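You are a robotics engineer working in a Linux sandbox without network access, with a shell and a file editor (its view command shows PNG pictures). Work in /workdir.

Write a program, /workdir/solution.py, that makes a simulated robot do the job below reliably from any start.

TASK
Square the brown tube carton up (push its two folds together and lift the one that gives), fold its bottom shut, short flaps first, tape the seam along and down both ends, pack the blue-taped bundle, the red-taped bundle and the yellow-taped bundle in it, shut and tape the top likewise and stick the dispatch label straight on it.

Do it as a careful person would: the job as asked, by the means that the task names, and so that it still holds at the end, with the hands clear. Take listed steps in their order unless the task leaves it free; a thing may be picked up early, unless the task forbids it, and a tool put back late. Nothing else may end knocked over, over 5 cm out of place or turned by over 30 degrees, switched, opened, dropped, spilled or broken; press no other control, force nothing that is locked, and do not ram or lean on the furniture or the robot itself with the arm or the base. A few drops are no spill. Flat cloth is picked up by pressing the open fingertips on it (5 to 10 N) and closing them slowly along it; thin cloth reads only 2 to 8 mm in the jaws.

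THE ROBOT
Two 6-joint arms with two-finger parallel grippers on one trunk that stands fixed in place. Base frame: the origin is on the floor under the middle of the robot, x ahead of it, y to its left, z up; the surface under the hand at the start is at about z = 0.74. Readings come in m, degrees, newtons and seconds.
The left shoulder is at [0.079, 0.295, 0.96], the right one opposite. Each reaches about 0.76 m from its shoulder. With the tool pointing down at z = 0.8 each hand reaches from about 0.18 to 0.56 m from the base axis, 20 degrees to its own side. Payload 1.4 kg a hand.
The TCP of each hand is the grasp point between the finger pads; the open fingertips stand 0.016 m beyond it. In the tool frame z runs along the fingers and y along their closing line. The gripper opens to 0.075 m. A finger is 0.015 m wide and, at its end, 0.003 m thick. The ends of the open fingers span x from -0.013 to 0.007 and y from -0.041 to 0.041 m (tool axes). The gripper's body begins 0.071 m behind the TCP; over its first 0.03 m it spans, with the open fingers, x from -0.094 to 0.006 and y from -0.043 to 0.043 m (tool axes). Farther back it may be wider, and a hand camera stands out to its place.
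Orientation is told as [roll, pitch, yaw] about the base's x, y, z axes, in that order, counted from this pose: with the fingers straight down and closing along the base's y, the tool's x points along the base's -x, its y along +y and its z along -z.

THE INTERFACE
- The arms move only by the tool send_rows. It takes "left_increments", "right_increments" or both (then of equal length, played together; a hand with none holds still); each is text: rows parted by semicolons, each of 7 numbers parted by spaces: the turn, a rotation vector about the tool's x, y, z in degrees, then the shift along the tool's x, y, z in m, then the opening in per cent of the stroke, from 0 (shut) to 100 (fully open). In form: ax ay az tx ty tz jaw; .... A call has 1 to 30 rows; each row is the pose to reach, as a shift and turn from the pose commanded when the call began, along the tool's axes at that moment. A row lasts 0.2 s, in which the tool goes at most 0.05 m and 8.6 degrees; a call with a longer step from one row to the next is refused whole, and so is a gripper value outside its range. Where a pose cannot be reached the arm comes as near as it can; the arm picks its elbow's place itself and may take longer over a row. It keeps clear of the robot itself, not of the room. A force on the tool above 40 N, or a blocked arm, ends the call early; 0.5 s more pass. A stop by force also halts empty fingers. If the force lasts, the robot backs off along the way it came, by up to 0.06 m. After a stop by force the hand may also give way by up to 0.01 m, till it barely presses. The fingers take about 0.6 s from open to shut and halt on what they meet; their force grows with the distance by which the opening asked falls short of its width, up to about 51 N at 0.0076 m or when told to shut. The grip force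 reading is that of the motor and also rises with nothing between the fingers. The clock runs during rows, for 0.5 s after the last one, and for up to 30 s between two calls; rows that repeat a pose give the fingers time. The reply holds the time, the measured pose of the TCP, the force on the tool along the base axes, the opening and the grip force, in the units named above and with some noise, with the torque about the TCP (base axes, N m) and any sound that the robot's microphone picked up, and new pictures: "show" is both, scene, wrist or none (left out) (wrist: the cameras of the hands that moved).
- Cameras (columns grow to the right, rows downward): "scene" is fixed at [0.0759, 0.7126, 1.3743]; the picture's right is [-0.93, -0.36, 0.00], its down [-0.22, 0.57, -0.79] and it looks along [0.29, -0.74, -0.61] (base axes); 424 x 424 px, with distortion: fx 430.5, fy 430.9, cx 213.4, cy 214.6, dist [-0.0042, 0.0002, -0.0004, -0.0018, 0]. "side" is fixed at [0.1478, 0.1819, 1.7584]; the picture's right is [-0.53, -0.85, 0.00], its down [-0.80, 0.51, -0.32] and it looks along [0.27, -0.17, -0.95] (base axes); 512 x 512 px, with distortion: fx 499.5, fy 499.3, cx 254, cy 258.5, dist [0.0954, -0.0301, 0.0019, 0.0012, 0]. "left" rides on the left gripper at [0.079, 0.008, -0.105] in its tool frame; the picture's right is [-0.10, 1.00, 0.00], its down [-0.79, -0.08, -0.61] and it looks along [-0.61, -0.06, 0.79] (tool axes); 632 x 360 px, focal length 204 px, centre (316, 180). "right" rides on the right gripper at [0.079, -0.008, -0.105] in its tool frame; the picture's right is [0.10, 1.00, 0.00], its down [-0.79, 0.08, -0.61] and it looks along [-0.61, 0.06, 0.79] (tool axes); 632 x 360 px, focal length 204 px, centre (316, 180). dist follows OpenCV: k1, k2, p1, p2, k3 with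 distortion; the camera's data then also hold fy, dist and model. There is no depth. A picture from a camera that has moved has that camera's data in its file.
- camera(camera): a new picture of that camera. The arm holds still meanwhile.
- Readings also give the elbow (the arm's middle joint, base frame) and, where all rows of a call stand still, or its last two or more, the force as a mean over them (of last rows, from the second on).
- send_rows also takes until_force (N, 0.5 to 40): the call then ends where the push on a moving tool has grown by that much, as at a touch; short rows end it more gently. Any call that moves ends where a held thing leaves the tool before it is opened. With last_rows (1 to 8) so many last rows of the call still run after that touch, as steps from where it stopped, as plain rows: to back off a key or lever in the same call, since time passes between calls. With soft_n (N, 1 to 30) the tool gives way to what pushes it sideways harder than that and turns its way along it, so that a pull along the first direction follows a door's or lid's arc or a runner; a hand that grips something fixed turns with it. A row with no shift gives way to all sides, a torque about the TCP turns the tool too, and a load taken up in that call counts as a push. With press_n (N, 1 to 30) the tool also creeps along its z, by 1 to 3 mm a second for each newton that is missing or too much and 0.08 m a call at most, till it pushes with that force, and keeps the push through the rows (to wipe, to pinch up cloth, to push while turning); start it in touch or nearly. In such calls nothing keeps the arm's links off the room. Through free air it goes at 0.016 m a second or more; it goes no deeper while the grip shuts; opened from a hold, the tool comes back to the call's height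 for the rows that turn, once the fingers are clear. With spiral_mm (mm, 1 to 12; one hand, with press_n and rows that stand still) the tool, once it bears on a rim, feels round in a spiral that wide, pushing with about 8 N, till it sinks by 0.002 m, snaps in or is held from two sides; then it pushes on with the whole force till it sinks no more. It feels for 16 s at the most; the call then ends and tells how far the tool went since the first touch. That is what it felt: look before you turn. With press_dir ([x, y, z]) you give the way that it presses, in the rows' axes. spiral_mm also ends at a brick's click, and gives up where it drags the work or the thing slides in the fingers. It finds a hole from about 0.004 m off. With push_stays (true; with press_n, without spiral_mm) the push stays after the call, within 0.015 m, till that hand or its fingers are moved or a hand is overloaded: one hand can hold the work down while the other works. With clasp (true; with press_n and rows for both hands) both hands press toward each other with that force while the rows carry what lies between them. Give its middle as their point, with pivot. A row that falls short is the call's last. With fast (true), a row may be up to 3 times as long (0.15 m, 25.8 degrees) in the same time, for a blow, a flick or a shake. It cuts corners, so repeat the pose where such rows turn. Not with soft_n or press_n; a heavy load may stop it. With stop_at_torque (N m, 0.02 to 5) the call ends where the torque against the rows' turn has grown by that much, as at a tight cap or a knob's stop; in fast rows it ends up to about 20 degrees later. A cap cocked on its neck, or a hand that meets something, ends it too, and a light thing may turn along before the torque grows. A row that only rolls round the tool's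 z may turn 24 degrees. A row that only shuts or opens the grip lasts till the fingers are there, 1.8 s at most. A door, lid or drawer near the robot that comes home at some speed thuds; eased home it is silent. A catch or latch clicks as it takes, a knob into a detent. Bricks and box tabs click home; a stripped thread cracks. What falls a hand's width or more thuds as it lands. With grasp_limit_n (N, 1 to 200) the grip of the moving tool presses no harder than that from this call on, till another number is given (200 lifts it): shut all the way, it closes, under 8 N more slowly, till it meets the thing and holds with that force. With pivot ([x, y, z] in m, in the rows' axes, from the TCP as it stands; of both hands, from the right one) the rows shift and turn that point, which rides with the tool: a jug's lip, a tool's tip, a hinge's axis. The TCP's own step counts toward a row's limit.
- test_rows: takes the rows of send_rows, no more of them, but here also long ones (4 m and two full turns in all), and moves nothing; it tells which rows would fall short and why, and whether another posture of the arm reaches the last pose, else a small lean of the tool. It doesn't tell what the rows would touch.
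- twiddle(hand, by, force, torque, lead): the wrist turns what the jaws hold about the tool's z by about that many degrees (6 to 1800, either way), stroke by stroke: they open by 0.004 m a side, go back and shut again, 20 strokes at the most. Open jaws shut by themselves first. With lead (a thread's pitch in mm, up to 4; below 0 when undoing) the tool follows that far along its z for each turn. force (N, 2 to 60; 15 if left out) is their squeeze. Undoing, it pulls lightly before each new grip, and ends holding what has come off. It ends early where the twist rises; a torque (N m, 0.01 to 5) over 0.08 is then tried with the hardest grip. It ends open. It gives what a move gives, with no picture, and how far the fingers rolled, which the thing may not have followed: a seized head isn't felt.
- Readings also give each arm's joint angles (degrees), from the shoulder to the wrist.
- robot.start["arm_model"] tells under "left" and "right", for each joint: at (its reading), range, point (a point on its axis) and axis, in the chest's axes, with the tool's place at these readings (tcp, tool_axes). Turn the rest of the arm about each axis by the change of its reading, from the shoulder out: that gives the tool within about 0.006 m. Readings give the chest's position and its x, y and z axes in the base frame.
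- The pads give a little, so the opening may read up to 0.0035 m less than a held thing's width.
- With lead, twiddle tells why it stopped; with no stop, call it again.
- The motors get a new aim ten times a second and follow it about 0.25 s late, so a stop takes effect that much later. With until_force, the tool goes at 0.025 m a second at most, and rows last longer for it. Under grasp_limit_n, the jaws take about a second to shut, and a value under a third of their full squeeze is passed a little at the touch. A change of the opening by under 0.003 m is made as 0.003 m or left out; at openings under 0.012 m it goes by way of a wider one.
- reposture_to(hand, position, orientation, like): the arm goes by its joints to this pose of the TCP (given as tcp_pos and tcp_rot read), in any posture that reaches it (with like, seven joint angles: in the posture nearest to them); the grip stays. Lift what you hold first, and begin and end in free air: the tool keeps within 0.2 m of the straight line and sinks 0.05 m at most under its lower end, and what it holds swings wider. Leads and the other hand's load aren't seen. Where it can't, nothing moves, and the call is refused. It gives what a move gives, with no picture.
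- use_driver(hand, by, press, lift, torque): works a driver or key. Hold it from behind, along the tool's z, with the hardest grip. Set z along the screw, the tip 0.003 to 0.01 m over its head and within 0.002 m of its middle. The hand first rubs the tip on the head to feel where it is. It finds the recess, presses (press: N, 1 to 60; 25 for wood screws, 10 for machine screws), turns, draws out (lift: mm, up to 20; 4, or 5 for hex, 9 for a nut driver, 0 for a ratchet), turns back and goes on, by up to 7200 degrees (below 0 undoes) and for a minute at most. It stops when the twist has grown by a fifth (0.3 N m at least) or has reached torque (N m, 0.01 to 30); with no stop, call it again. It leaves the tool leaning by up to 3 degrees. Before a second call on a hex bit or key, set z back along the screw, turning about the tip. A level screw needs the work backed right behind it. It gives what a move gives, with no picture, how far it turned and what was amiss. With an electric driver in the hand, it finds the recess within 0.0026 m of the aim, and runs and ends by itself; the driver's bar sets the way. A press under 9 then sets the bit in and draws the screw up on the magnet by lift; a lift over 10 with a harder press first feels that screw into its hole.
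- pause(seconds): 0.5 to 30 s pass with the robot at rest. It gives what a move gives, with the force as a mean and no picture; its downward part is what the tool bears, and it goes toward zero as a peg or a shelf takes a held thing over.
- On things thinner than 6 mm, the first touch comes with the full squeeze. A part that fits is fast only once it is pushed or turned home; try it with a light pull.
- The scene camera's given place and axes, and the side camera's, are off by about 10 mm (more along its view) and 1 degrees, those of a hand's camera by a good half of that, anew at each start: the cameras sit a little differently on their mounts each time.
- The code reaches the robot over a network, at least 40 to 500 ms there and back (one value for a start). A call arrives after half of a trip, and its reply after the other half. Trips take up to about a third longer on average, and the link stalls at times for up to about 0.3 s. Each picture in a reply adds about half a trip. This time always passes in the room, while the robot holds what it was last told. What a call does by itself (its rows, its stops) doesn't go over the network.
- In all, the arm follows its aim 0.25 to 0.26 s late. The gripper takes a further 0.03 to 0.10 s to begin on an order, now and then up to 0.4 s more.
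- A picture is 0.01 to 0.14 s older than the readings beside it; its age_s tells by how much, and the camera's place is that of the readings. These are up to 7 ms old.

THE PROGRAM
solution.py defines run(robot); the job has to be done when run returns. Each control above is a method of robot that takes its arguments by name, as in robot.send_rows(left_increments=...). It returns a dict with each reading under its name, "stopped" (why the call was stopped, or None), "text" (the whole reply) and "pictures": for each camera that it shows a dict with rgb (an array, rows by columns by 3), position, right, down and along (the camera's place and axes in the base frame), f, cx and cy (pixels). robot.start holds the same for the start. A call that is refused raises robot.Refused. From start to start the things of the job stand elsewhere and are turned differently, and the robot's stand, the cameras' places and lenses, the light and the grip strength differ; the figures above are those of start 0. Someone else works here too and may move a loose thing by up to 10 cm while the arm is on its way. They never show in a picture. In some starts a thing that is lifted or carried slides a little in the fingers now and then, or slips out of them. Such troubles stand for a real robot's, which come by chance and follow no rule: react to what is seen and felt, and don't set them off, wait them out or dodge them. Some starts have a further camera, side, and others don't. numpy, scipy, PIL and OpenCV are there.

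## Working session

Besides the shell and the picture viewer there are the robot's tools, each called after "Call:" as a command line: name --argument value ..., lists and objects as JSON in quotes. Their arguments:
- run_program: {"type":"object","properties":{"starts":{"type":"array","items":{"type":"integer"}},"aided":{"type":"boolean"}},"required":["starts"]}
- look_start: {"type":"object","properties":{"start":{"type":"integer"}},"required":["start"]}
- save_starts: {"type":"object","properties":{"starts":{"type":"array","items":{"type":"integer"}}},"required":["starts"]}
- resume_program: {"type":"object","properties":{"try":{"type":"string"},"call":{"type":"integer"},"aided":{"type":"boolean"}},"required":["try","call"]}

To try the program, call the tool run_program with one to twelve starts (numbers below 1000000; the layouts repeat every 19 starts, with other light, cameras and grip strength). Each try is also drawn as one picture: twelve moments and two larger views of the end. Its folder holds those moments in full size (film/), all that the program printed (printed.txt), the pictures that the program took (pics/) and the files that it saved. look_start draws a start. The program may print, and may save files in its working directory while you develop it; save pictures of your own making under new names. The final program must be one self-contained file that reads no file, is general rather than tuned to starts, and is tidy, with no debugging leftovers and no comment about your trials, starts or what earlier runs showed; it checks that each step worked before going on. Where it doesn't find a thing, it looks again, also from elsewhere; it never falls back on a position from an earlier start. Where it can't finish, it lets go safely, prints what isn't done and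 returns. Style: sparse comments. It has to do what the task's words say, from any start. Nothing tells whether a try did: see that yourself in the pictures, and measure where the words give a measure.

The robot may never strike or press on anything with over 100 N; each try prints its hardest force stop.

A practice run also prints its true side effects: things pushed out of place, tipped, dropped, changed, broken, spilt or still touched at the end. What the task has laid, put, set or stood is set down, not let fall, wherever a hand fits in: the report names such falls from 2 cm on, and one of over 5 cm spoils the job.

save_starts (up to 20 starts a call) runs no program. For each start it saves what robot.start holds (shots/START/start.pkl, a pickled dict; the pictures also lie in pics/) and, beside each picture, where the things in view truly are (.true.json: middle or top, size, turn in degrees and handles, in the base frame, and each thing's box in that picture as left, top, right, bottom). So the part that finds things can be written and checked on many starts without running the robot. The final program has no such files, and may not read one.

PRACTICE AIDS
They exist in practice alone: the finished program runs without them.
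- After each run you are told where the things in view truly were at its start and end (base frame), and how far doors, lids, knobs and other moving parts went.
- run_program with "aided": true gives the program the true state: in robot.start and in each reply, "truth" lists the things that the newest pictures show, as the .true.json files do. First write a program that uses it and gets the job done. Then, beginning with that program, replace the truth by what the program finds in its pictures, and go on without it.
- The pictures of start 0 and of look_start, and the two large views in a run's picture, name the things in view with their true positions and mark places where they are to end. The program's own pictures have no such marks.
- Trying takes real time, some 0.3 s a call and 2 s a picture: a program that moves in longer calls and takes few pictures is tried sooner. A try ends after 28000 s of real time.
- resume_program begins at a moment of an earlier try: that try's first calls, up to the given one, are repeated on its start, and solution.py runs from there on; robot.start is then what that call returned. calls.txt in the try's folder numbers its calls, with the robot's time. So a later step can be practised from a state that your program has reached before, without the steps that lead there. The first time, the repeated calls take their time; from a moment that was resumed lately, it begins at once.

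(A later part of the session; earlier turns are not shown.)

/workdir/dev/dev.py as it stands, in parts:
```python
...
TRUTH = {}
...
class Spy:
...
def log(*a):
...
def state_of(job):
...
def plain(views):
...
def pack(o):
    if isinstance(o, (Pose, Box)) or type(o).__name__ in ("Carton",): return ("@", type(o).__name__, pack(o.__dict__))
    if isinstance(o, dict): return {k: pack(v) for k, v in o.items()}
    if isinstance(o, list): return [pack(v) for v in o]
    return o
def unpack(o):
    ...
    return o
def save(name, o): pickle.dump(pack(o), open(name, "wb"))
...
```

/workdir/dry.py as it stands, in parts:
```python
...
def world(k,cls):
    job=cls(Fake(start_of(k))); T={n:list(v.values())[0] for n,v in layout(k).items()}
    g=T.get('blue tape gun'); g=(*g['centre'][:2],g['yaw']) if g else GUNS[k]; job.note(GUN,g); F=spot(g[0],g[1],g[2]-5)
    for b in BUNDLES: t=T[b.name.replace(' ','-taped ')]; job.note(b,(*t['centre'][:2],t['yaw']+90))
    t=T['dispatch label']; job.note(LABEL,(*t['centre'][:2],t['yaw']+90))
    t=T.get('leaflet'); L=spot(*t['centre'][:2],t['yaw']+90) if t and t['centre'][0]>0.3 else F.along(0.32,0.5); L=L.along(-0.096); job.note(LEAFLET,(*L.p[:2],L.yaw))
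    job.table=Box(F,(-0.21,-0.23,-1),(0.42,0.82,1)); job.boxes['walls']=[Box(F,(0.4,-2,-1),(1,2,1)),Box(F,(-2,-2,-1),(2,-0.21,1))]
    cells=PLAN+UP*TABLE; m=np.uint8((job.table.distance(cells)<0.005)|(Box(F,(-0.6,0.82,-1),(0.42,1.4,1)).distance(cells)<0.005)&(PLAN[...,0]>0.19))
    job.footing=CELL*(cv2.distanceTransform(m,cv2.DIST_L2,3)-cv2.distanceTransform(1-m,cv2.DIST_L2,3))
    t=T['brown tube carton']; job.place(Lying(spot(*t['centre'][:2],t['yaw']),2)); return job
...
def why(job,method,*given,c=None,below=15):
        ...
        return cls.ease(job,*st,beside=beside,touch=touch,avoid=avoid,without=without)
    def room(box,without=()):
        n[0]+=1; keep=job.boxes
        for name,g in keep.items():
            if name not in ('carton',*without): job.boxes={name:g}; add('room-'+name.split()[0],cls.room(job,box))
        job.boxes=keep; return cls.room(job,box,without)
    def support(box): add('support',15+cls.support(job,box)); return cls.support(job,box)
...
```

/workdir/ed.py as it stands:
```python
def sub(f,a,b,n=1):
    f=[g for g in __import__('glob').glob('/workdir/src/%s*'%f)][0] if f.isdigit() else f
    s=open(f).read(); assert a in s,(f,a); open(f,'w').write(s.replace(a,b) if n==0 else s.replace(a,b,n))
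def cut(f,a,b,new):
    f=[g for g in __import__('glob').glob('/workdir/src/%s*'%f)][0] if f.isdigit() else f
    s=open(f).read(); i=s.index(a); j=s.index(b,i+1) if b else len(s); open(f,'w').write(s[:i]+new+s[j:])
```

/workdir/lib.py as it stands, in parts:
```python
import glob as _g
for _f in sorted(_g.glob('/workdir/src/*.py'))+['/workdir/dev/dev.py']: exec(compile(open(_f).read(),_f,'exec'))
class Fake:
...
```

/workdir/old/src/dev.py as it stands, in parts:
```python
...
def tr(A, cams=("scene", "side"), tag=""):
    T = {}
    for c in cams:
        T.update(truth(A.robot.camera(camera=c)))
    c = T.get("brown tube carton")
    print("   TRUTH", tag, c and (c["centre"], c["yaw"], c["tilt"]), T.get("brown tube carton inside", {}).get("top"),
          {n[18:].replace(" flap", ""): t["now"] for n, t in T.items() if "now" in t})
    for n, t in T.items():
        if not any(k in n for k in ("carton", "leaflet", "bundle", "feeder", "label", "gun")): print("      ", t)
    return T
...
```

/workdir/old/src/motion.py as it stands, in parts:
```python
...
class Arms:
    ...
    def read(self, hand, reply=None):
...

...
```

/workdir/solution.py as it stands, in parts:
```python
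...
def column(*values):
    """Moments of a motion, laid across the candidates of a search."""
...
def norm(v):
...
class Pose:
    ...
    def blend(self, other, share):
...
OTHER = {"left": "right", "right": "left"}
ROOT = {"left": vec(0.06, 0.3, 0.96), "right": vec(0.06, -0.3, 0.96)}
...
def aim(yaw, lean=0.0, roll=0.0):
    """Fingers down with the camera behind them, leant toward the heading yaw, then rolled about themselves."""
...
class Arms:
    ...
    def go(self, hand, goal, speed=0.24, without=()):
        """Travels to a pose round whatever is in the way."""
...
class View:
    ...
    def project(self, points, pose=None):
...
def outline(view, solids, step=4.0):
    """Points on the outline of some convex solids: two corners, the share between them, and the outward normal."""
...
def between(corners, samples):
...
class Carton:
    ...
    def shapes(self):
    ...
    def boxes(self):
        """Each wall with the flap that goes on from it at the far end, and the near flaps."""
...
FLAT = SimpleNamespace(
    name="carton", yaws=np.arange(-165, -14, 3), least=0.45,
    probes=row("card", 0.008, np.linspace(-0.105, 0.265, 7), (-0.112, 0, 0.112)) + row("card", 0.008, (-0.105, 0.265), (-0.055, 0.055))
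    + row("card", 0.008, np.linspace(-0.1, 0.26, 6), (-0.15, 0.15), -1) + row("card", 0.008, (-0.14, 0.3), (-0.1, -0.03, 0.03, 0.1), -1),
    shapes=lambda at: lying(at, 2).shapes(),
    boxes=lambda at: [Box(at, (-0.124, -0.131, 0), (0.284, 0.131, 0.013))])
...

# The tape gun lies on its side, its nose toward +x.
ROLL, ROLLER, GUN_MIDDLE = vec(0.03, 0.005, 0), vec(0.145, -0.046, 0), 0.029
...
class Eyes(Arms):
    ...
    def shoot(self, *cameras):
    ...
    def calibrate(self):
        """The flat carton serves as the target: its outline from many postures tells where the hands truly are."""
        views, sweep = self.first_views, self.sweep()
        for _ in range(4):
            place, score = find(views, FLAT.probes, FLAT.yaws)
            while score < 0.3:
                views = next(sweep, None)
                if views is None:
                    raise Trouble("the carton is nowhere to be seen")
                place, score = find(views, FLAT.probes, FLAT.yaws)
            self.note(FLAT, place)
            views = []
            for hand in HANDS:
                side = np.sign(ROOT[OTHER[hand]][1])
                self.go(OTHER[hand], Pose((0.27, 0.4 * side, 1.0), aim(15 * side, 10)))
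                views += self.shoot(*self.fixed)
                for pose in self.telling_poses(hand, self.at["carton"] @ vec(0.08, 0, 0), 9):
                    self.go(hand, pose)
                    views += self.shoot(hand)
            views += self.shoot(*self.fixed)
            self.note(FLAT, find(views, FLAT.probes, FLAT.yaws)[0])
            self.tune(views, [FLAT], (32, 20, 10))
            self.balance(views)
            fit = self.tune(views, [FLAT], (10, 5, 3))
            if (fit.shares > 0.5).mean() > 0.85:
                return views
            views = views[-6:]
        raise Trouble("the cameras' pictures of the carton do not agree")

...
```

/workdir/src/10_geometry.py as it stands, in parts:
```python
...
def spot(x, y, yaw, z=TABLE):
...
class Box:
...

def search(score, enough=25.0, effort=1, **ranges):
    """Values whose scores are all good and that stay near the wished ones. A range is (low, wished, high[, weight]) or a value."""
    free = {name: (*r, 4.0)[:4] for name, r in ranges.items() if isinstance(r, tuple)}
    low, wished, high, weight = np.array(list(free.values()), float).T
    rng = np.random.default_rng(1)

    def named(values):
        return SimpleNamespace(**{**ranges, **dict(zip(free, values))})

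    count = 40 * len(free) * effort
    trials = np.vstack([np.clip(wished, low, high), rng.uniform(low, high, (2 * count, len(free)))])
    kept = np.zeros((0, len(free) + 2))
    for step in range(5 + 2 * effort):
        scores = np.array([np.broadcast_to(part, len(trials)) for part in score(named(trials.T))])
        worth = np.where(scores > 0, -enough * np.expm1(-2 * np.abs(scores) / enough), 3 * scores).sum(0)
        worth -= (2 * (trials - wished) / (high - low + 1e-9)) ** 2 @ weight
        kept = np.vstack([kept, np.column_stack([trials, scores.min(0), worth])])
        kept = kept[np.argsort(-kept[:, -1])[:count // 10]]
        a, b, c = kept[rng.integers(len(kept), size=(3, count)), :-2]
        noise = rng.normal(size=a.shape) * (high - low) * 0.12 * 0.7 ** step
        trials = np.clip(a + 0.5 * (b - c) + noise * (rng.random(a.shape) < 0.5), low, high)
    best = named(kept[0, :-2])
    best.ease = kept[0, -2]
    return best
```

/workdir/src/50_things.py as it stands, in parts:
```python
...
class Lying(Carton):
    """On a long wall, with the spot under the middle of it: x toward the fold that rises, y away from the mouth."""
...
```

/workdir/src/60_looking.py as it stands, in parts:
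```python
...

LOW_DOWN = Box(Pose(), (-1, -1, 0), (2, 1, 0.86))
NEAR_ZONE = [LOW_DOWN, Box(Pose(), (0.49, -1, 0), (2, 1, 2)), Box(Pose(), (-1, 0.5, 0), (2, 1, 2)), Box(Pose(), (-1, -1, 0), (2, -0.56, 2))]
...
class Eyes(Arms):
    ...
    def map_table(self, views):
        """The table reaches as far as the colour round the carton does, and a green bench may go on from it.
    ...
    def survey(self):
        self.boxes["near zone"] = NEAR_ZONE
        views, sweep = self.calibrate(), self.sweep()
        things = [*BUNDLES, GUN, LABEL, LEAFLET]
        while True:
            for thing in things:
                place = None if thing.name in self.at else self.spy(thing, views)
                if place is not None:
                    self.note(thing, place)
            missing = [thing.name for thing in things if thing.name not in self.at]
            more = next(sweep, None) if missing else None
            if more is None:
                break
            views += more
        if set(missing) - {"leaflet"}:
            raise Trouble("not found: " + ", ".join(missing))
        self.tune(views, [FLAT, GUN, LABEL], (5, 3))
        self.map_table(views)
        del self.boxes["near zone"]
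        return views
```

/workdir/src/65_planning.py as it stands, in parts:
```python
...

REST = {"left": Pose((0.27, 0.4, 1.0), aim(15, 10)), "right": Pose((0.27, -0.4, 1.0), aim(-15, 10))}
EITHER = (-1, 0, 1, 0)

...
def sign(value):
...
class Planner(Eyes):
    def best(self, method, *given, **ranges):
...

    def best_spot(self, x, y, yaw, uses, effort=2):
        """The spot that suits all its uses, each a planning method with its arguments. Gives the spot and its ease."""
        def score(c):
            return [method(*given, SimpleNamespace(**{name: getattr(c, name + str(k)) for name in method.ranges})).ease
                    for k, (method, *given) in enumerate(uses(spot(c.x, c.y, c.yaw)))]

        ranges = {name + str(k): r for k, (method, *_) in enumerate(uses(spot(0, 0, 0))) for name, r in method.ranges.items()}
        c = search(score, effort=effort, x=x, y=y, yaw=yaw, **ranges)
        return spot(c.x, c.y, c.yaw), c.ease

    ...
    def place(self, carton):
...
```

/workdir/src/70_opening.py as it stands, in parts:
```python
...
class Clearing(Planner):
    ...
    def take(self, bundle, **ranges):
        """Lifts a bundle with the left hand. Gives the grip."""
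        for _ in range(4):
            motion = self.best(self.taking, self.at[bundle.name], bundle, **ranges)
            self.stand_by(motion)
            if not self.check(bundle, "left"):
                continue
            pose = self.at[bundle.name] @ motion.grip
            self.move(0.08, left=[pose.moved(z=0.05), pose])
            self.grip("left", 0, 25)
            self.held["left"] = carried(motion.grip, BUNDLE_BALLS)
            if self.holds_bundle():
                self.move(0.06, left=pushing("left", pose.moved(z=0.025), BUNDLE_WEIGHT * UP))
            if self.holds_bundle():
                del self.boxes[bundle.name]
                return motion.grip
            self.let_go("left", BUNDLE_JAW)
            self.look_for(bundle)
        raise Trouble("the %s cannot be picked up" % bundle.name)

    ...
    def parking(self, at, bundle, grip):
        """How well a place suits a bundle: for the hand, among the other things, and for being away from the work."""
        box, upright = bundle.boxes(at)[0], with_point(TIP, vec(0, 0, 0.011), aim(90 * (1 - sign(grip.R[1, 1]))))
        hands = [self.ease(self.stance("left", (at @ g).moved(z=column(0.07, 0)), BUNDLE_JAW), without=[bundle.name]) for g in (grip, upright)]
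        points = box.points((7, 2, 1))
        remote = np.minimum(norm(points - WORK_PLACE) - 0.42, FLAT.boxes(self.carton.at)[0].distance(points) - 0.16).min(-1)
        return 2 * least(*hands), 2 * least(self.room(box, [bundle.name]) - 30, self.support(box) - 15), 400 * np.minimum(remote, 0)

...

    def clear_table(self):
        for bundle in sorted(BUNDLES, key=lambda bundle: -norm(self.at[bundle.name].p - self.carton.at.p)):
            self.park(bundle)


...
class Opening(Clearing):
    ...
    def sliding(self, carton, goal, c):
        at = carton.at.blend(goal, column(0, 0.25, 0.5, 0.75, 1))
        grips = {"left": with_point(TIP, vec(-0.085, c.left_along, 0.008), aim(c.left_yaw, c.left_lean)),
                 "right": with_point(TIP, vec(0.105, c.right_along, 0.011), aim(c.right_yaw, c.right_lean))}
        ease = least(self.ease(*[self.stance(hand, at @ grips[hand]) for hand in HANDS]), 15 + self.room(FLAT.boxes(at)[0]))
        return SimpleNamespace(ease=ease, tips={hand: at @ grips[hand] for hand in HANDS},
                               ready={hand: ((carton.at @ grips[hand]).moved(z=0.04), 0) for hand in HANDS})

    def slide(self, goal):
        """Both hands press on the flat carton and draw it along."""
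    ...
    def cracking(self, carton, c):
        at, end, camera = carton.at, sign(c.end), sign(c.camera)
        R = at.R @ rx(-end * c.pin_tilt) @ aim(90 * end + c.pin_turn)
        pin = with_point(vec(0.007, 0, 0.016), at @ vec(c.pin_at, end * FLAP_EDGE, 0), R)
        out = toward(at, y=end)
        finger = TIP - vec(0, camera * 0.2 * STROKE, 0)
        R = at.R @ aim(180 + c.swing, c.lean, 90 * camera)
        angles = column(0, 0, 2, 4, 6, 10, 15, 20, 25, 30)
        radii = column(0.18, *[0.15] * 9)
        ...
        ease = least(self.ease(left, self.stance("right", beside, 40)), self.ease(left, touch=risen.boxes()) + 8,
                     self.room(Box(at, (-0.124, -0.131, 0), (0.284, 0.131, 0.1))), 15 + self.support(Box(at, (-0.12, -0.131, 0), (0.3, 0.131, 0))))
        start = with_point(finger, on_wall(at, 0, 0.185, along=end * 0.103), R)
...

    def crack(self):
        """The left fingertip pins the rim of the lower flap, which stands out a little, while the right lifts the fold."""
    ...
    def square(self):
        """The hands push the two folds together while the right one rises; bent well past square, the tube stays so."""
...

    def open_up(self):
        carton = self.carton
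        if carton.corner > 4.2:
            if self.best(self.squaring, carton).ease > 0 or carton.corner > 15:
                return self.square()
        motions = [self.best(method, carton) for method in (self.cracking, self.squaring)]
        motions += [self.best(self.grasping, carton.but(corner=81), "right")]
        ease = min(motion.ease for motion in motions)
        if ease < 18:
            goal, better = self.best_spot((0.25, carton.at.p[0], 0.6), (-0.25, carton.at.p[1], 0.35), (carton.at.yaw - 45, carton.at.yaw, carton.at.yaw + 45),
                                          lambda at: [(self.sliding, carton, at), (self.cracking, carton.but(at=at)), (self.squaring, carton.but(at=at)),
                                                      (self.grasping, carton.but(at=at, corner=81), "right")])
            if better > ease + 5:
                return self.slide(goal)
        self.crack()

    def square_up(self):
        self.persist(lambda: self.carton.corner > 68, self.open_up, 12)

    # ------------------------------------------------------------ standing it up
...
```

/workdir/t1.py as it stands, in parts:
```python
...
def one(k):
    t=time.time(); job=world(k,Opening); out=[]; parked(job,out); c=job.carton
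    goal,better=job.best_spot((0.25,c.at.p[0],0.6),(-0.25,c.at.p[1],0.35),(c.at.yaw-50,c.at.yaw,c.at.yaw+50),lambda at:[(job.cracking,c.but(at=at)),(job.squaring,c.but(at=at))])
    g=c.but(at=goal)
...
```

```bash
cd /workdir && cat > /tmp/e.py <<'EOF'
from ed import *
cut('10','def search(score','    count = 40','''def spans(ranges):
    """A range is (low, wished, high[, weight]) or a fixed value. Gives the free ones' columns, and a way to name values."""
    free = {name: (*r, 4.0)[:4] for name, r in ranges.items() if isinstance(r, tuple)}
    return *np.array(list(free.values()), float).T, lambda values: SimpleNamespace(**{**ranges, **dict(zip(free, values))})


def search(score, enough=25.0, effort=1, **ranges):
    """Values whose scores are all good and that stay near the wished ones."""
    low, wished, high, weight, named = spans(ranges)
    rng = np.random.default_rng(1)
''')
s=open('src/10_geometry.py').read().replace('len(free)','len(low)'); open('src/10_geometry.py','w').write(s)
cut('65','    def best_spot(','    def room(','''    def best_spot(self, uses, **ranges):
        """The spot that suits all its uses, each a planning method with its arguments. Gives the spot and its ease.

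        Each spot tries several variants of each use; those that did well at good spots are bred on."""
        rng, stock, variants = np.random.default_rng(3), {}, 8

        def score(c):
            eases, fittest = [], []
            for k, (method, *given) in enumerate(uses(spot(*[np.repeat(v, variants) for v in (c.x, c.y, c.yaw)]))):
                low, wished, high, _, named = spans(method.ranges)
                size = (len(c.x) * variants, len(low))
                parents = rng.choice(stock.get(k, [wished]), size[0]) + rng.normal(size=size) * (high - low) * rng.choice((0, 0.04, 0.12), size)
                trials = np.where(rng.random(size) < (0.08 if stock else 0.7), rng.uniform(low, high, size), np.clip(parents, low, high))
                ease = method(*given, named(trials.T)).ease.reshape(-1, variants)
                eases.append(ease.max(1))
                fittest.append(trials.reshape(*ease.shape, -1)[np.arange(len(ease)), ease.argmax(1)])
            good = np.argsort(-np.minimum(eases, 15).sum(0))[:len(c.x) // 4]
            stock.update({k: trials[good] for k, trials in enumerate(fittest)})
            return eases

        c = search(score, effort=2, **ranges)
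        return spot(c.x, c.y, c.yaw), c.ease

''')
sub('70','15 + self.support(Box(at, (-0.12, -0.131, 0), (0.3, 0.131, 0))))','15 + self.support(Box(at, (-0.12, -0.07, 0), (0.12, 0.07, 0))))')
s=open('t1.py').read()
s=s.replace("job.best_spot((0.25,c.at.p[0],0.6),(-0.25,c.at.p[1],0.35),(c.at.yaw-50,c.at.yaw,c.at.yaw+50),lambda at:[(job.cracking,c.but(at=at)),(job.squaring,c.but(at=at))])","job.best_spot(lambda at:[(job.cracking,c.but(at=at)),(job.squaring,c.but(at=at))],x=(0.25,c.at.p[0],0.6),y=(-0.25,c.at.p[1],0.35),yaw=(-130,c.at.yaw,-40))")
open('t1.py','w').write(s)
EOF
python3 /tmp/e.py; export OMP_NUM_THREADS=1; python3 t1.py 10 3 11 8 0 14
```

```text
10 (0.32 -0.12 -99) y 102 l-0>(0.41 0.68 161) r 6 l1>(0.41 0.59 -19) b 76 l-0>(0.39 0.51 -19) -> (0.33 0.15 -91) 17 6s
  sliding 45 [left_along=0.00311 left_yaw=46.1 left_lean=15.6 right_along=0.00116 right_yaw=169 right_lean=15.7] 
  cracking 16 [end=0.825 pin_at=-0.0471 pin_turn=70 pin_tilt=6.08 camera=1 swing=-26.2 lean=55.4] 
  squaring 17 [left_tilt=10.4 left_camera=-1 right_tilt=8.93 right_camera=0.301 lean=25.9] 
  grasping 31 [facing=0.739 lean=50.8 along=-0.019 bend=15.8] 
3 (0.48 0.20 -42) y stays [83, -8, 0] r 46 l0>(0.33 0.75 176) b 24 l0>(0.32 0.48 48) -> (0.48 0.10 -68) 17 6s
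  sliding 12 [left_along=0.00403 left_yaw=50.6 left_lean=14.9 right_along=-0.04 right_yaw=84 right_lean=31.8] 1:Rreach@0=12 2:room-tape@0=-3
  cracking 18 [end=-1 pin_at=0.00749 pin_turn=-3.83 pin_tilt=9.93 camera=1 swing=-15.5 lean=51.9] 2:L.17-touch5@1=10
  squaring 17 [left_tilt=1.08 left_camera=-1 right_tilt=25 right_camera=0.953 lean=26.2] 
  grasping 58 [facing=0.846 lean=9.76 along=-9.48e-05 bend=15] 
11 (0.42 0.16 -45) y stays [51, -43, 0] r 15 l-0>(0.36 0.73 170) b 35 l0>(0.32 0.62 16) -> (0.47 0.10 -67) 17 6s
  sliding 28 [left_along=0.000693 left_yaw=40.8 left_lean=15.5 right_along=-0.0187 right_yaw=104 right_lean=21.4] 2:room-tape@0=13
  cracking 18 [end=-1 pin_at=0.01 pin_turn=-4.91 pin_tilt=9.67 camera=0.469 swing=-15.3 lean=51.4] 2:L.17-touch5@1=10
  squaring 17 [left_tilt=1.89 left_camera=-0.993 right_tilt=25 right_camera=0.647 lean=23.5] 
  grasping 58 [facing=0.312 lean=9.76 along=0.000295 bend=15] 
8 (0.30 0.02 -69) y stays [34, 9, 0] r 54 l2>(0.41 0.68 -66) b 16 l-10>(0.35 0.62 -66) -> (0.34 0.02 -87) 10 6s
  sliding 26 [left_along=0.00318 left_yaw=5.01 left_lean=14.6 right_along=0.000245 right_yaw=138 right_lean=15.3] 2:room-label@0=11
  cracking 5 [end=0.588 pin_at=0.00184 pin_turn=66 pin_tilt=7.89 camera=0.649 swing=-0.103 lean=46.3] 1:Lreach@0=8 1:R.14-tape2@0=5 1:R.5-label0@1=5 2:Lreach@0=8
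  squaring 17 [left_tilt=10 left_camera=-0.491 right_tilt=8.03 right_camera=0.465 lean=9.93] 
  grasping 28 [facing=0.705 lean=29.5 along=-0.00878 bend=18.2] 
0 (0.34 -0.05 -101) y stays [53, 7, -6] r 33 l-1>(0.41 0.68 161) b 32 l-0>(0.41 0.59 -19) -> (0.32 -0.03 -89) -0 6s
  sliding 42 [left_along=0.00389 left_yaw=41.8 left_lean=15.4 right_along=0.00222 right_yaw=162 right_lean=16.1] 
  cracking 0 [end=0.481 pin_at=-0.00715 pin_turn=66 pin_tilt=6.58 camera=1 swing=7.47 lean=51.2] 1:Lreach@0=1 1:R.10-tape1@0=0 1:R.16-tape2@0=0 1:R.3-label0@1=0 1:R.2-label1@2=12 2:Lreach@0=1 3:room-label@0=14
  squaring 14 [left_tilt=0.206 left_camera=-0.933 right_tilt=2.41 right_camera=0.000501 lean=13.5] 1:R.9-tape1@0=14 4:room-label@0=14 5:room-trunk@0=14 5:room-label@0=14
  grasping 19 [facing=0.909 lean=29.3 along=0.00874 bend=14.9] 
14 (0.29 -0.15 -76) y 72 l-0>(0.41 0.68 161) r 33 l1>(0.41 0.59 -19) b 11 l-1>(0.39 0.51 -19) -> (0.33 0.09 -90) 17 6s
  sliding 13 [left_along=0.00457 left_yaw=20.3 left_lean=14.7 right_along=-0.000148 right_yaw=139 right_lean=15] 1:L.20-trunk0@0=14 2:room-tape@0=-2
  cracking 25 [end=0.192 pin_at=0.00579 pin_turn=70 pin_tilt=5.6 camera=0.914 swing=-13.7 lean=51.1] 
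  squaring 17 [left_tilt=3.58 left_camera=-1 right_tilt=3.32 right_camera=1 lean=15.8] 
  grasping 32 [facing=0.524 lean=43.4 along=-0.0137 bend=16.3] 
```

```bash
cd /workdir && cat > /tmp/e.py <<'EOF'
from ed import *
sub('70','norm(points - WORK_PLACE) - 0.42','norm(points - WORK_PLACE) - 0.53')
sub('70','15 + self.room(FLAT.boxes(at)[0]))','15 + self.room(FLAT.boxes(carton.at.blend(goal, column(0.25, 0.5, 0.75)))[0]))')
cut('70','    def open_up(self):','    def square_up(','''    def open_up(self):
        carton = self.carton
        if carton.corner > 15 or carton.corner > 4.2 and self.best(self.squaring, carton).ease > 0:
            return self.square()

        def uses(at):
            there = carton.but(at=at)
            return [(self.cracking, there), (self.squaring, there), (self.grasping, there.but(corner=81), "right")]

        ease = min(self.best(*use).ease for use in uses(carton.at))
        if ease < 10:
            x, y, yaw = *carton.at.p[:2], carton.at.yaw
            goal, better = self.best_spot(lambda at: uses(at) + [(self.sliding, carton, at)],
                                          x=(0.25, x, 0.6), y=(-0.25, y, 0.35), yaw=(yaw - 50, yaw, yaw + 50))
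            if better > ease + 5:
                return self.slide(goal)
        self.crack()

''')
sub('60','''        self.map_table(views)
        del self.boxes["near zone"]
        return views
''','''        self.go("left", REST["left"])
        self.map_table(views + self.shoot("left"))
        del self.boxes["near zone"]
''')
sub('60','''                side = np.sign(ROOT[OTHER[hand]][1])
                self.go(OTHER[hand], Pose((0.27, 0.4 * side, 1.0), aim(15 * side, 10)))
''','''                self.go(OTHER[hand], REST[OTHER[hand]])
''')
sub('65','''REST = {"left": Pose((0.27, 0.4, 1.0), aim(15, 10)), "right": Pose((0.27, -0.4, 1.0), aim(-15, 10))}
''','')
sub('60','LOW_DOWN = ','''REST = {"left": Pose((0.27, 0.4, 1.0), aim(15, 10)), "right": Pose((0.27, -0.4, 1.0), aim(-15, 10))}
LOW_DOWN = ''')
sub('70','''    def clear_table(self):
''','''    def clear_table(self):
        self.place(Lying(self.at["carton"], 2))
''')
sub('dev/dev.py','in ("Carton",)','in ("Carton", "Lying")')
EOF
python3 /tmp/e.py
cat > dev/runner.py <<'EOF'
import traceback, os
def sp(P): return "(%.3f %.3f %.1f)" % (*P.p[:2], P.yaw)
def sc(c): return "%s%s c%.0f f%s" % (type(c).__name__[0], sp(c.at), c.corner, np.round(c.flaps).astype(int))
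def tru(name):
    t = TRUTH.get(name); return "" if not t else "true(%.3f %.3f %.3f %.1f)" % (*t["centre"], t["yaw"])
def overlay(name, views, shapes):
    ims = []
    for v in views:
        im = np.uint8(np.clip(v.rgb[..., ::-1], 0, 255)).copy()
        for col, sol in shapes:
            s = outline(v, sol)
            if len(s):
                for p in v.project(between(np.vstack(sol), s)): cv2.circle(im, tuple(np.round(p).astype(int)), 1, (0, 255, 0), -1)
        ims.append(cv2.resize(im, None, fx=360 / im.shape[0], fy=360 / im.shape[0]))
    cv2.imwrite(name + ".jpg", np.hstack(ims))
def instrument(job, robot):
    cls = type(job); last = {}
    def wrap_(name, before=None, after=None):
        f = getattr(cls, name)
        def g(self, *a, **k):
            if before: before(name, a, k)
            t = time.process_time()
            try: r = f(self, *a, **k)
            except Trouble as e:
                if not getattr(e, "seen", 0): log("%4d  TROUBLE in %s: %s" % (robot.n, name, e)); e.seen = 1
                raise
            if after: after(name, a, r, time.process_time() - t)
            return r
        setattr(cls, name, g)
    def checkpoint(name, a, k):
        log("%4d %s %s  t=%.0f" % (robot.n, name.upper(), " ".join(sp(x) if isinstance(x, Pose) else getattr(x, "name", str(x)[:20]) for x in a), robot.t))
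        save("ck_%d.pkl" % robot.n, state_of(job))
    def shot(name, a, r, t): last.setdefault("v", []).extend(r)
    def fresh(name, a, k): last["v"] = []
    def fitted(name, a, r, t): last["fit"] = r; last.setdefault("shares", []).append(round(r.share, 2))
    def seen(name, a, r, t):
        log("%4d   %s %s %s share %s n %d %s" % (robot.n, name, r, sc(job.carton), last.pop("shares")[-8:], last["fit"].matched, tru("brown tube carton")))
        overlay("o_%04d" % robot.n, last["v"][-4:], job.carton.shapes()); save("v_%d.pkl" % robot.n, plain(last["v"]))
    def checked(name, a, r, t):
        n = {"label": "dispatch label", "tape gun": "blue tape gun"}.get(a[0].name, a[0].name.replace(" ", "-taped "))
        log("%4d   %s %s %s %s %s" % (robot.n, name, a[0].name, r, sp(job.at[a[0].name]), tru(n)))
        overlay("o_%04d" % robot.n, last["v"][-4:], a[0].shapes(job.at[a[0].name]))
    def planned(name, a, r, t): log("%4d   plan %s %.0f [%s] %.1fs" % (robot.n, a[0].__name__, r.ease, " ".join("%s=%.3g" % kv for kv in vars(r.c).items() if kv[0] != "ease"), t))
    def spotted(name, a, r, t): log("%4d   spot %s %.0f %.1fs" % (robot.n, sp(r[0]), r[1], t))
    for name in CHECKPOINTS:
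        if hasattr(cls, name): wrap_(name, checkpoint)
    wrap_("shoot", None, shot); wrap_("fit", None, fitted); wrap_("inspect", fresh, seen); wrap_("locate", fresh, seen)
    wrap_("check", fresh, checked); wrap_("best", None, planned); wrap_("best_spot", None, spotted); wrap_("go"); wrap_("stand_by"); wrap_("move")
CHECKPOINTS = "survey park open_up slide crack square stand ramp fold_first drag fold_second turn_gun take_gun tape stow_gun shift topple put_in take_label stick wipe withdraw".split()
def run(robot):
    robot = Spy(robot, FIRST); job = JOB(robot)
    if STATE: job.__dict__.update(unpack(pickle.loads(zlib.decompress(base64.b64decode(STATE)))))
    instrument(job, robot); t = time.process_time()
    try:
        for stage in STAGES:
            log("%4d == %s" % (robot.n, stage)); save("ck_%d.pkl" % robot.n, state_of(job)); exec(stage if "(" in stage else "job.%s()" % stage)
    except Trouble as e: print("TROUBLE", stage, e)
    except Exception: print(traceback.format_exc()[-900:])
    log("%4d END t=%.0f cpu=%.0f" % (robot.n, robot.t, time.process_time() - t)); save("ck_%d.pkl" % robot.n, state_of(job)); save("truth.pkl", TRUTH)
EOF
cat > go.py <<'EOF'
"""go.py 'stage;stage' [TRY CALL]: builds a dev solution.py"""
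import sys,glob,base64,zlib,re,py_compile
src=''.join(open(f).read() for f in sorted(glob.glob('src/*.py'))); job=re.findall(r'^class (\w+)',src,re.M)[-1]
state,first='',0
if len(sys.argv)>2: first=int(sys.argv[3]); state=base64.b64encode(zlib.compress(open(glob.glob('runs/%s/**/ck_%d.pkl'%(sys.argv[2],first),recursive=True)[0],'rb').read())).decode()
open('solution.py','w').write(src+open('dev/dev.py').read()+open('dev/runner.py').read()+'JOB=%s\nSTAGES=%r\nFIRST=%d\nSTATE=%r\n'%(job,sys.argv[1].split(';'),first,state))
py_compile.compile('solution.py',doraise=True)
EOF
python3 go.py 'survey;clear_table;square_up' && ls runs/092_start3 | head
```

```text
calls.txt
film
film.png
pics
printed.txt
solution.py
survey.pkl
```

Call:
run_program --starts '[5,10,3]' --aided true

```text
start 5: the program ran to its end; ended at 607 s after 404 calls; force stops 8, the hardest at 40 N; side effects: none; picture: runs/093_start5/film.png
truly, at the start (base frame, m): brown tube carton middle [0.46, -0.09, 0.742], turned -90.0 degrees; blue-taped bundle middle [0.435, 0.068, 0.758], turned 86.0 degrees; brown tube carton inside top [0.415, -0.09, 0.823], turned -90.0 degrees; red-taped bundle middle [0.426, 0.141, 0.758], turned -94.0 degrees; yellow-taped bundle middle [0.574, 0.281, 0.758], turned -51.0 degrees; dispatch label middle [0.685, -0.3, 0.815], turned -90.0 degrees; brown tube carton front bottom flap middle [0.369, -0.09, 0.742], turned to 0.0 degrees (shut 90.0, open 0.0); brown tube carton left bottom flap middle [0.373, -0.05, 0.748], turned to 0.0 degrees (shut 90.0, open 0.0); brown tube carton back bottom flap middle [0.369, -0.25, 0.751], turned to 0.0 degrees (shut 90.0, open 0.0); brown tube carton left wall middle [0.46, -0.05, 0.748], turned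 to 2.0 degrees (shut 90.0, open 0.0); brown tube carton back wall middle [0.46, -0.25, 0.751], turned to 178.0 degrees (shut 90.0, open 0.0); brown tube carton front top flap middle [0.551, -0.09, 0.742], turned to 0.0 degrees (shut 90.0, open 0.0); brown tube carton left top flap middle [0.547, -0.05, 0.748], turned to 0.0 degrees (shut 90.0, open 0.0); brown tube carton back top flap middle [0.551, -0.25, 0.751], turned to 0.0 degrees (shut 90.0, open 0.0); leaflet middle [0.0, 0.799, 0.873], turned 0.0 degrees
truly, at the end (base frame, m): brown tube carton middle [0.5, 0.004, 0.742], turned -104.0 degrees; blue-taped bundle middle [0.296, 0.533, 0.758], turned 47.0 degrees; brown tube carton inside top [0.456, 0.014, 0.824], turned -104.0 degrees; red-taped bundle middle [0.363, 0.569, 0.758], turned 46.0 degrees; yellow-taped bundle middle [0.398, 0.655, 0.758], turned 46.0 degrees; dispatch label middle [0.685, -0.3, 0.815], turned -90.0 degrees; brown tube carton back wall middle [0.461, -0.151, 0.755], turned to 176.7 degrees (shut 90.0, open 0.0); brown tube carton back bottom flap middle [0.372, -0.129, 0.755], turned to -0.5 degrees (shut 90.0, open 0.0); brown tube carton front bottom flap middle [0.411, 0.026, 0.742], turned to -0.1 degrees (shut 90.0, open 0.0); brown tube carton left bottom flap middle [0.425, 0.064, 0.75], turned to 0.4 degrees (shut 90.0, open 0.0); brown tube carton back top flap middle [0.55, -0.173, 0.755], turned to 0.0 degrees (shut 90.0, open 0.0); brown tube carton left wall middle [0.509, 0.043, 0.75], turned to 3.3 degrees (shut 90.0, open 0.0); brown tube carton left top flap middle [0.594, 0.022, 0.75], turned to 0.0 degrees (shut 90.0, open 0.0); brown tube carton front top flap middle [0.588, -0.018, 0.742], turned to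 0.2 degrees (shut 90.0, open 0.0); blue tape gun middle [0.493, -0.498, 0.769], turned 5.0 degrees; label feeder middle [0.711, -0.3, 0.777], turned -90.0 degrees
truly, parts that move: brown tube carton front bottom flap turns from 90 (shut) to 0 (open) degrees: 0 at the start, -1.3 to 0.2 on the way, -0.1 at the end; brown tube carton left bottom flap turns from 90 (shut) to 0 (open) degrees: 0 at the start, 0 to 0.5 on the way, 0.4 at the end; brown tube carton back bottom flap turns from 90 (shut) to 0 (open) degrees: 0 at the start, -0.6 to 0 on the way, -0.5 at the end; brown tube carton left wall turns from 90 (shut) to 0 (open) degrees: 2 at the start, 2 to 30.1 on the way, 3.3 at the end; brown tube carton back wall turns from 90 (shut) to 0 (open) degrees: 178 at the start, 149.9 to 178 on the way, 176.7 at the end; brown tube carton front top flap turns from 90 (shut) to 0 (open) degrees: 0 at the start, 0 to 0.6 on the way, 0.2 at the end; brown tube carton left top flap turns from 90 (shut) to 0 (open) degrees: 0 at the start, 0 to 0 on the way, 0 at the end; brown tube carton back top flap turns from 90 (shut) to 0 (open) degrees: 0 at the start, 0 to 0 on the way, 0 at the end
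TROUBLE square_up a move was cut short (stopped in row 9 (right hand): the force on the tool passed its limit at 40 N (the readings are from after the stop); the commanded pose is now the measured one)

start 10: the program ran to its end; ended at 115 s after 72 calls; force stops 0; side effects: none; picture: runs/093_start10/film.png
truly, at the start (base frame, m): brown tube carton middle [0.321, -0.119, 0.742], turned -99.0 degrees; blue-taped bundle middle [0.36, 0.103, 0.758], turned -88.0 degrees; brown tube carton inside top [0.277, -0.112, 0.823], turned -99.0 degrees; red-taped bundle middle [0.38, 0.165, 0.758], turned -90.0 degrees; yellow-taped bundle middle [0.323, 0.317, 0.758], turned -22.0 degrees; dispatch label middle [0.517, -0.321, 0.815], turned -99.0 degrees; brown tube carton front top flap middle [0.412, -0.134, 0.742], turned to 0.0 degrees (shut 90.0, open 0.0); brown tube carton left top flap middle [0.414, -0.094, 0.748], turned to 0.0 degrees (shut 90.0, open 0.0); brown tube carton left wall middle [0.328, -0.08, 0.748], turned to 2.0 degrees (shut 90.0, open 0.0); brown tube carton back wall middle [0.296, -0.277, 0.751], turned to 178.0 degrees (shut 90.0, open 0.0); brown tube carton back top flap middle [0.386, -0.292, 0.751], turned to 0.0 degrees (shut 90.0, open 0.0); brown tube carton front bottom flap middle [0.231, -0.105, 0.742], turned to 0.0 degrees (shut 90.0, open 0.0); brown tube carton left bottom flap middle [0.241, -0.066, 0.748], turned to 0.0 degrees (shut 90.0, open 0.0); brown tube carton back bottom flap middle [0.206, -0.263, 0.751], turned to 0.0 degrees (shut 90.0, open 0.0); label feeder middle [0.542, -0.325, 0.777], turned -99.0 degrees; leaflet middle [0.61, -0.017, 0.873], turned -92.0 degrees
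truly, at the end (base frame, m): brown tube carton middle [0.321, -0.119, 0.742], turned -99.0 degrees; blue-taped bundle middle [0.36, 0.103, 0.758], turned -88.0 degrees; brown tube carton inside top [0.277, -0.112, 0.823], turned -99.0 degrees; red-taped bundle middle [0.38, 0.165, 0.758], turned -90.0 degrees; yellow-taped bundle middle [0.323, 0.317, 0.758], turned -22.0 degrees; dispatch label middle [0.517, -0.321, 0.815], turned -99.0 degrees; brown tube carton back wall middle [0.296, -0.277, 0.751], turned to 178.0 degrees (shut 90.0, open 0.0); blue tape gun middle [0.343, -0.498, 0.769], turned 5.0 degrees; brown tube carton back bottom flap middle [0.206, -0.263, 0.751], turned to 0.0 degrees (shut 90.0, open 0.0); brown tube carton back top flap middle [0.386, -0.292, 0.751], turned to 0.0 degrees (shut 90.0, open 0.0); brown tube carton left wall middle [0.328, -0.08, 0.748], turned to 2.0 degrees (shut 90.0, open 0.0); brown tube carton left bottom flap middle [0.241, -0.066, 0.748], turned to 0.0 degrees (shut 90.0, open 0.0); brown tube carton left top flap middle [0.414, -0.094, 0.748], turned to 0.0 degrees (shut 90.0, open 0.0); brown tube carton front bottom flap middle [0.231, -0.105, 0.742], turned to 0.0 degrees (shut 90.0, open 0.0); leaflet middle [0.61, -0.017, 0.873], turned -92.0 degrees; brown tube carton front top flap middle [0.412, -0.134, 0.742], turned to 0.0 degrees (shut 90.0, open 0.0)
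truly, parts that move: brown tube carton front top flap turns from 90 (shut) to 0 (open) degrees: 0 at the start, 0 to 0 on the way, 0 at the end; brown tube carton left top flap turns from 90 (shut) to 0 (open) degrees: 0 at the start, 0 to 0 on the way, 0 at the end; brown tube carton left wall turns from 90 (shut) to 0 (open) degrees: 2 at the start, 2 to 2 on the way, 2 at the end; brown tube carton back wall turns from 90 (shut) to 0 (open) degrees: 178 at the start, 178 to 178 on the way, 178 at the end; brown tube carton back top flap turns from 90 (shut) to 0 (open) degrees: 0 at the start, 0 to 0 on the way, 0 at the end; brown tube carton front bottom flap turns from 90 (shut) to 0 (open) degrees: 0 at the start, 0 to 0 on the way, 0 at the end; brown tube carton left bottom flap turns from 90 (shut) to 0 (open) degrees: 0 at the start, 0 to 0 on the way, 0 at the end; brown tube carton back bottom flap turns from 90 (shut) to 0 (open) degrees: 0 at the start, 0 to 0 on the way, 0 at the end
TROUBLE survey not found: yellow bundle

start 3: the program ran to its end; ended at 407 s after 227 calls; force stops 0; side effects: none; picture: runs/093_start3/film.png
truly, at the start (base frame, m): brown tube carton middle [0.482, 0.205, 0.742], turned -42.0 degrees; blue-taped bundle middle [0.378, 0.347, 0.758], turned -43.0 degrees; brown tube carton inside top [0.452, 0.172, 0.823], turned -42.0 degrees; red-taped bundle middle [0.323, 0.437, 0.758], turned -38.0 degrees; yellow-taped bundle middle [0.235, 0.526, 0.758], turned -31.0 degrees; dispatch label middle [0.759, 0.217, 0.815], turned -45.0 degrees; brown tube carton left bottom flap middle [0.393, 0.168, 0.748], turned to 0.0 degrees (shut 90.0, open 0.0); brown tube carton front bottom flap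 middle [0.42, 0.138, 0.742], turned to 0.0 degrees (shut 90.0, open 0.0); brown tube carton left wall middle [0.452, 0.232, 0.748], turned to 2.0 degrees (shut 90.0, open 0.0); brown tube carton back bottom flap middle [0.538, 0.03, 0.751], turned to 0.0 degrees (shut 90.0, open 0.0); brown tube carton left top flap middle [0.511, 0.297, 0.748], turned to 0.0 degrees (shut 90.0, open 0.0); brown tube carton right bottom flap middle [0.571, 0.006, 0.745], turned to -0.0 degrees (shut 90.0, open 0.0); brown tube carton front top flap middle [0.543, 0.273, 0.742], turned to 0.0 degrees (shut 90.0, open 0.0); brown tube carton back wall middle [0.6, 0.097, 0.751], turned to 178.0 degrees (shut 90.0, open 0.0); leaflet middle [0.601, 0.538, 0.873], turned -47.0 degrees; brown tube carton right wall middle [0.63, 0.07, 0.745], turned to 2.0 degrees (shut 90.0, open 0.0)
truly, at the end (base frame, m): brown tube carton middle [0.508, 0.087, 0.742], turned -81.0 degrees; blue-taped bundle middle [0.378, 0.347, 0.758], turned -43.0 degrees; brown tube carton inside top [0.464, 0.08, 0.823], turned -81.0 degrees; red-taped bundle middle [0.304, 0.741, 0.758], turned 73.0 degrees; yellow-taped bundle middle [0.235, 0.526, 0.758], turned -31.0 degrees; dispatch label middle [0.759, 0.217, 0.815], turned -45.0 degrees; brown tube carton left wall middle [0.501, 0.126, 0.748], turned to 2.0 degrees (shut 90.0, open 0.0); brown tube carton back wall middle [0.533, -0.071, 0.751], turned to 178.0 degrees (shut 90.0, open 0.0); brown tube carton back bottom flap middle [0.443, -0.086, 0.751], turned to 0.2 degrees (shut 90.0, open 0.0); brown tube carton left bottom flap middle [0.415, 0.113, 0.748], turned to 0.0 degrees (shut 90.0, open 0.0); brown tube carton left top flap middle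 [0.588, 0.14, 0.748], turned to 0.0 degrees (shut 90.0, open 0.0); brown tube carton back top flap middle [0.623, -0.057, 0.751], turned to -0.0 degrees (shut 90.0, open 0.0); brown tube carton front bottom flap middle [0.418, 0.072, 0.742], turned to 0.1 degrees (shut 90.0, open 0.0); brown tube carton front top flap middle [0.598, 0.101, 0.742], turned to 0.0 degrees (shut 90.0, open 0.0); blue tape gun middle [0.784, -0.093, 0.769], turned 53.0 degrees; label feeder middle [0.777, 0.235, 0.777], turned -45.0 degrees
truly, parts that move: brown tube carton left bottom flap turns from 90 (shut) to 0 (open) degrees: 0 at the start, 0 to 0 on the way, 0 at the end; brown tube carton front bottom flap turns from 90 (shut) to 0 (open) degrees: 0 at the start, 0 to 0.1 on the way, 0.1 at the end; brown tube carton left wall turns from 90 (shut) to 0 (open) degrees: 2 at the start, 2 to 2 on the way, 2 at the end; brown tube carton back bottom flap turns from 90 (shut) to 0 (open) degrees: 0 at the start, 0 to 0.2 on the way, 0.2 at the end; brown tube carton left top flap turns from 90 (shut) to 0 (open) degrees: 0 at the start, 0 to 0 on the way, 0 at the end; brown tube carton right bottom flap turns from 90 (shut) to 0 (open) degrees: -0 at the start, -0 to -0 on the way, 0 at the end; brown tube carton front top flap turns from 90 (shut) to 0 (open) degrees: 0 at the start, 0 to 0 on the way, 0 at the end; brown tube carton back wall turns from 90 (shut) to 0 (open) degrees: 178 at the start, 178 to 178 on the way, 178 at the end
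TROUBLE square_up no progress
```

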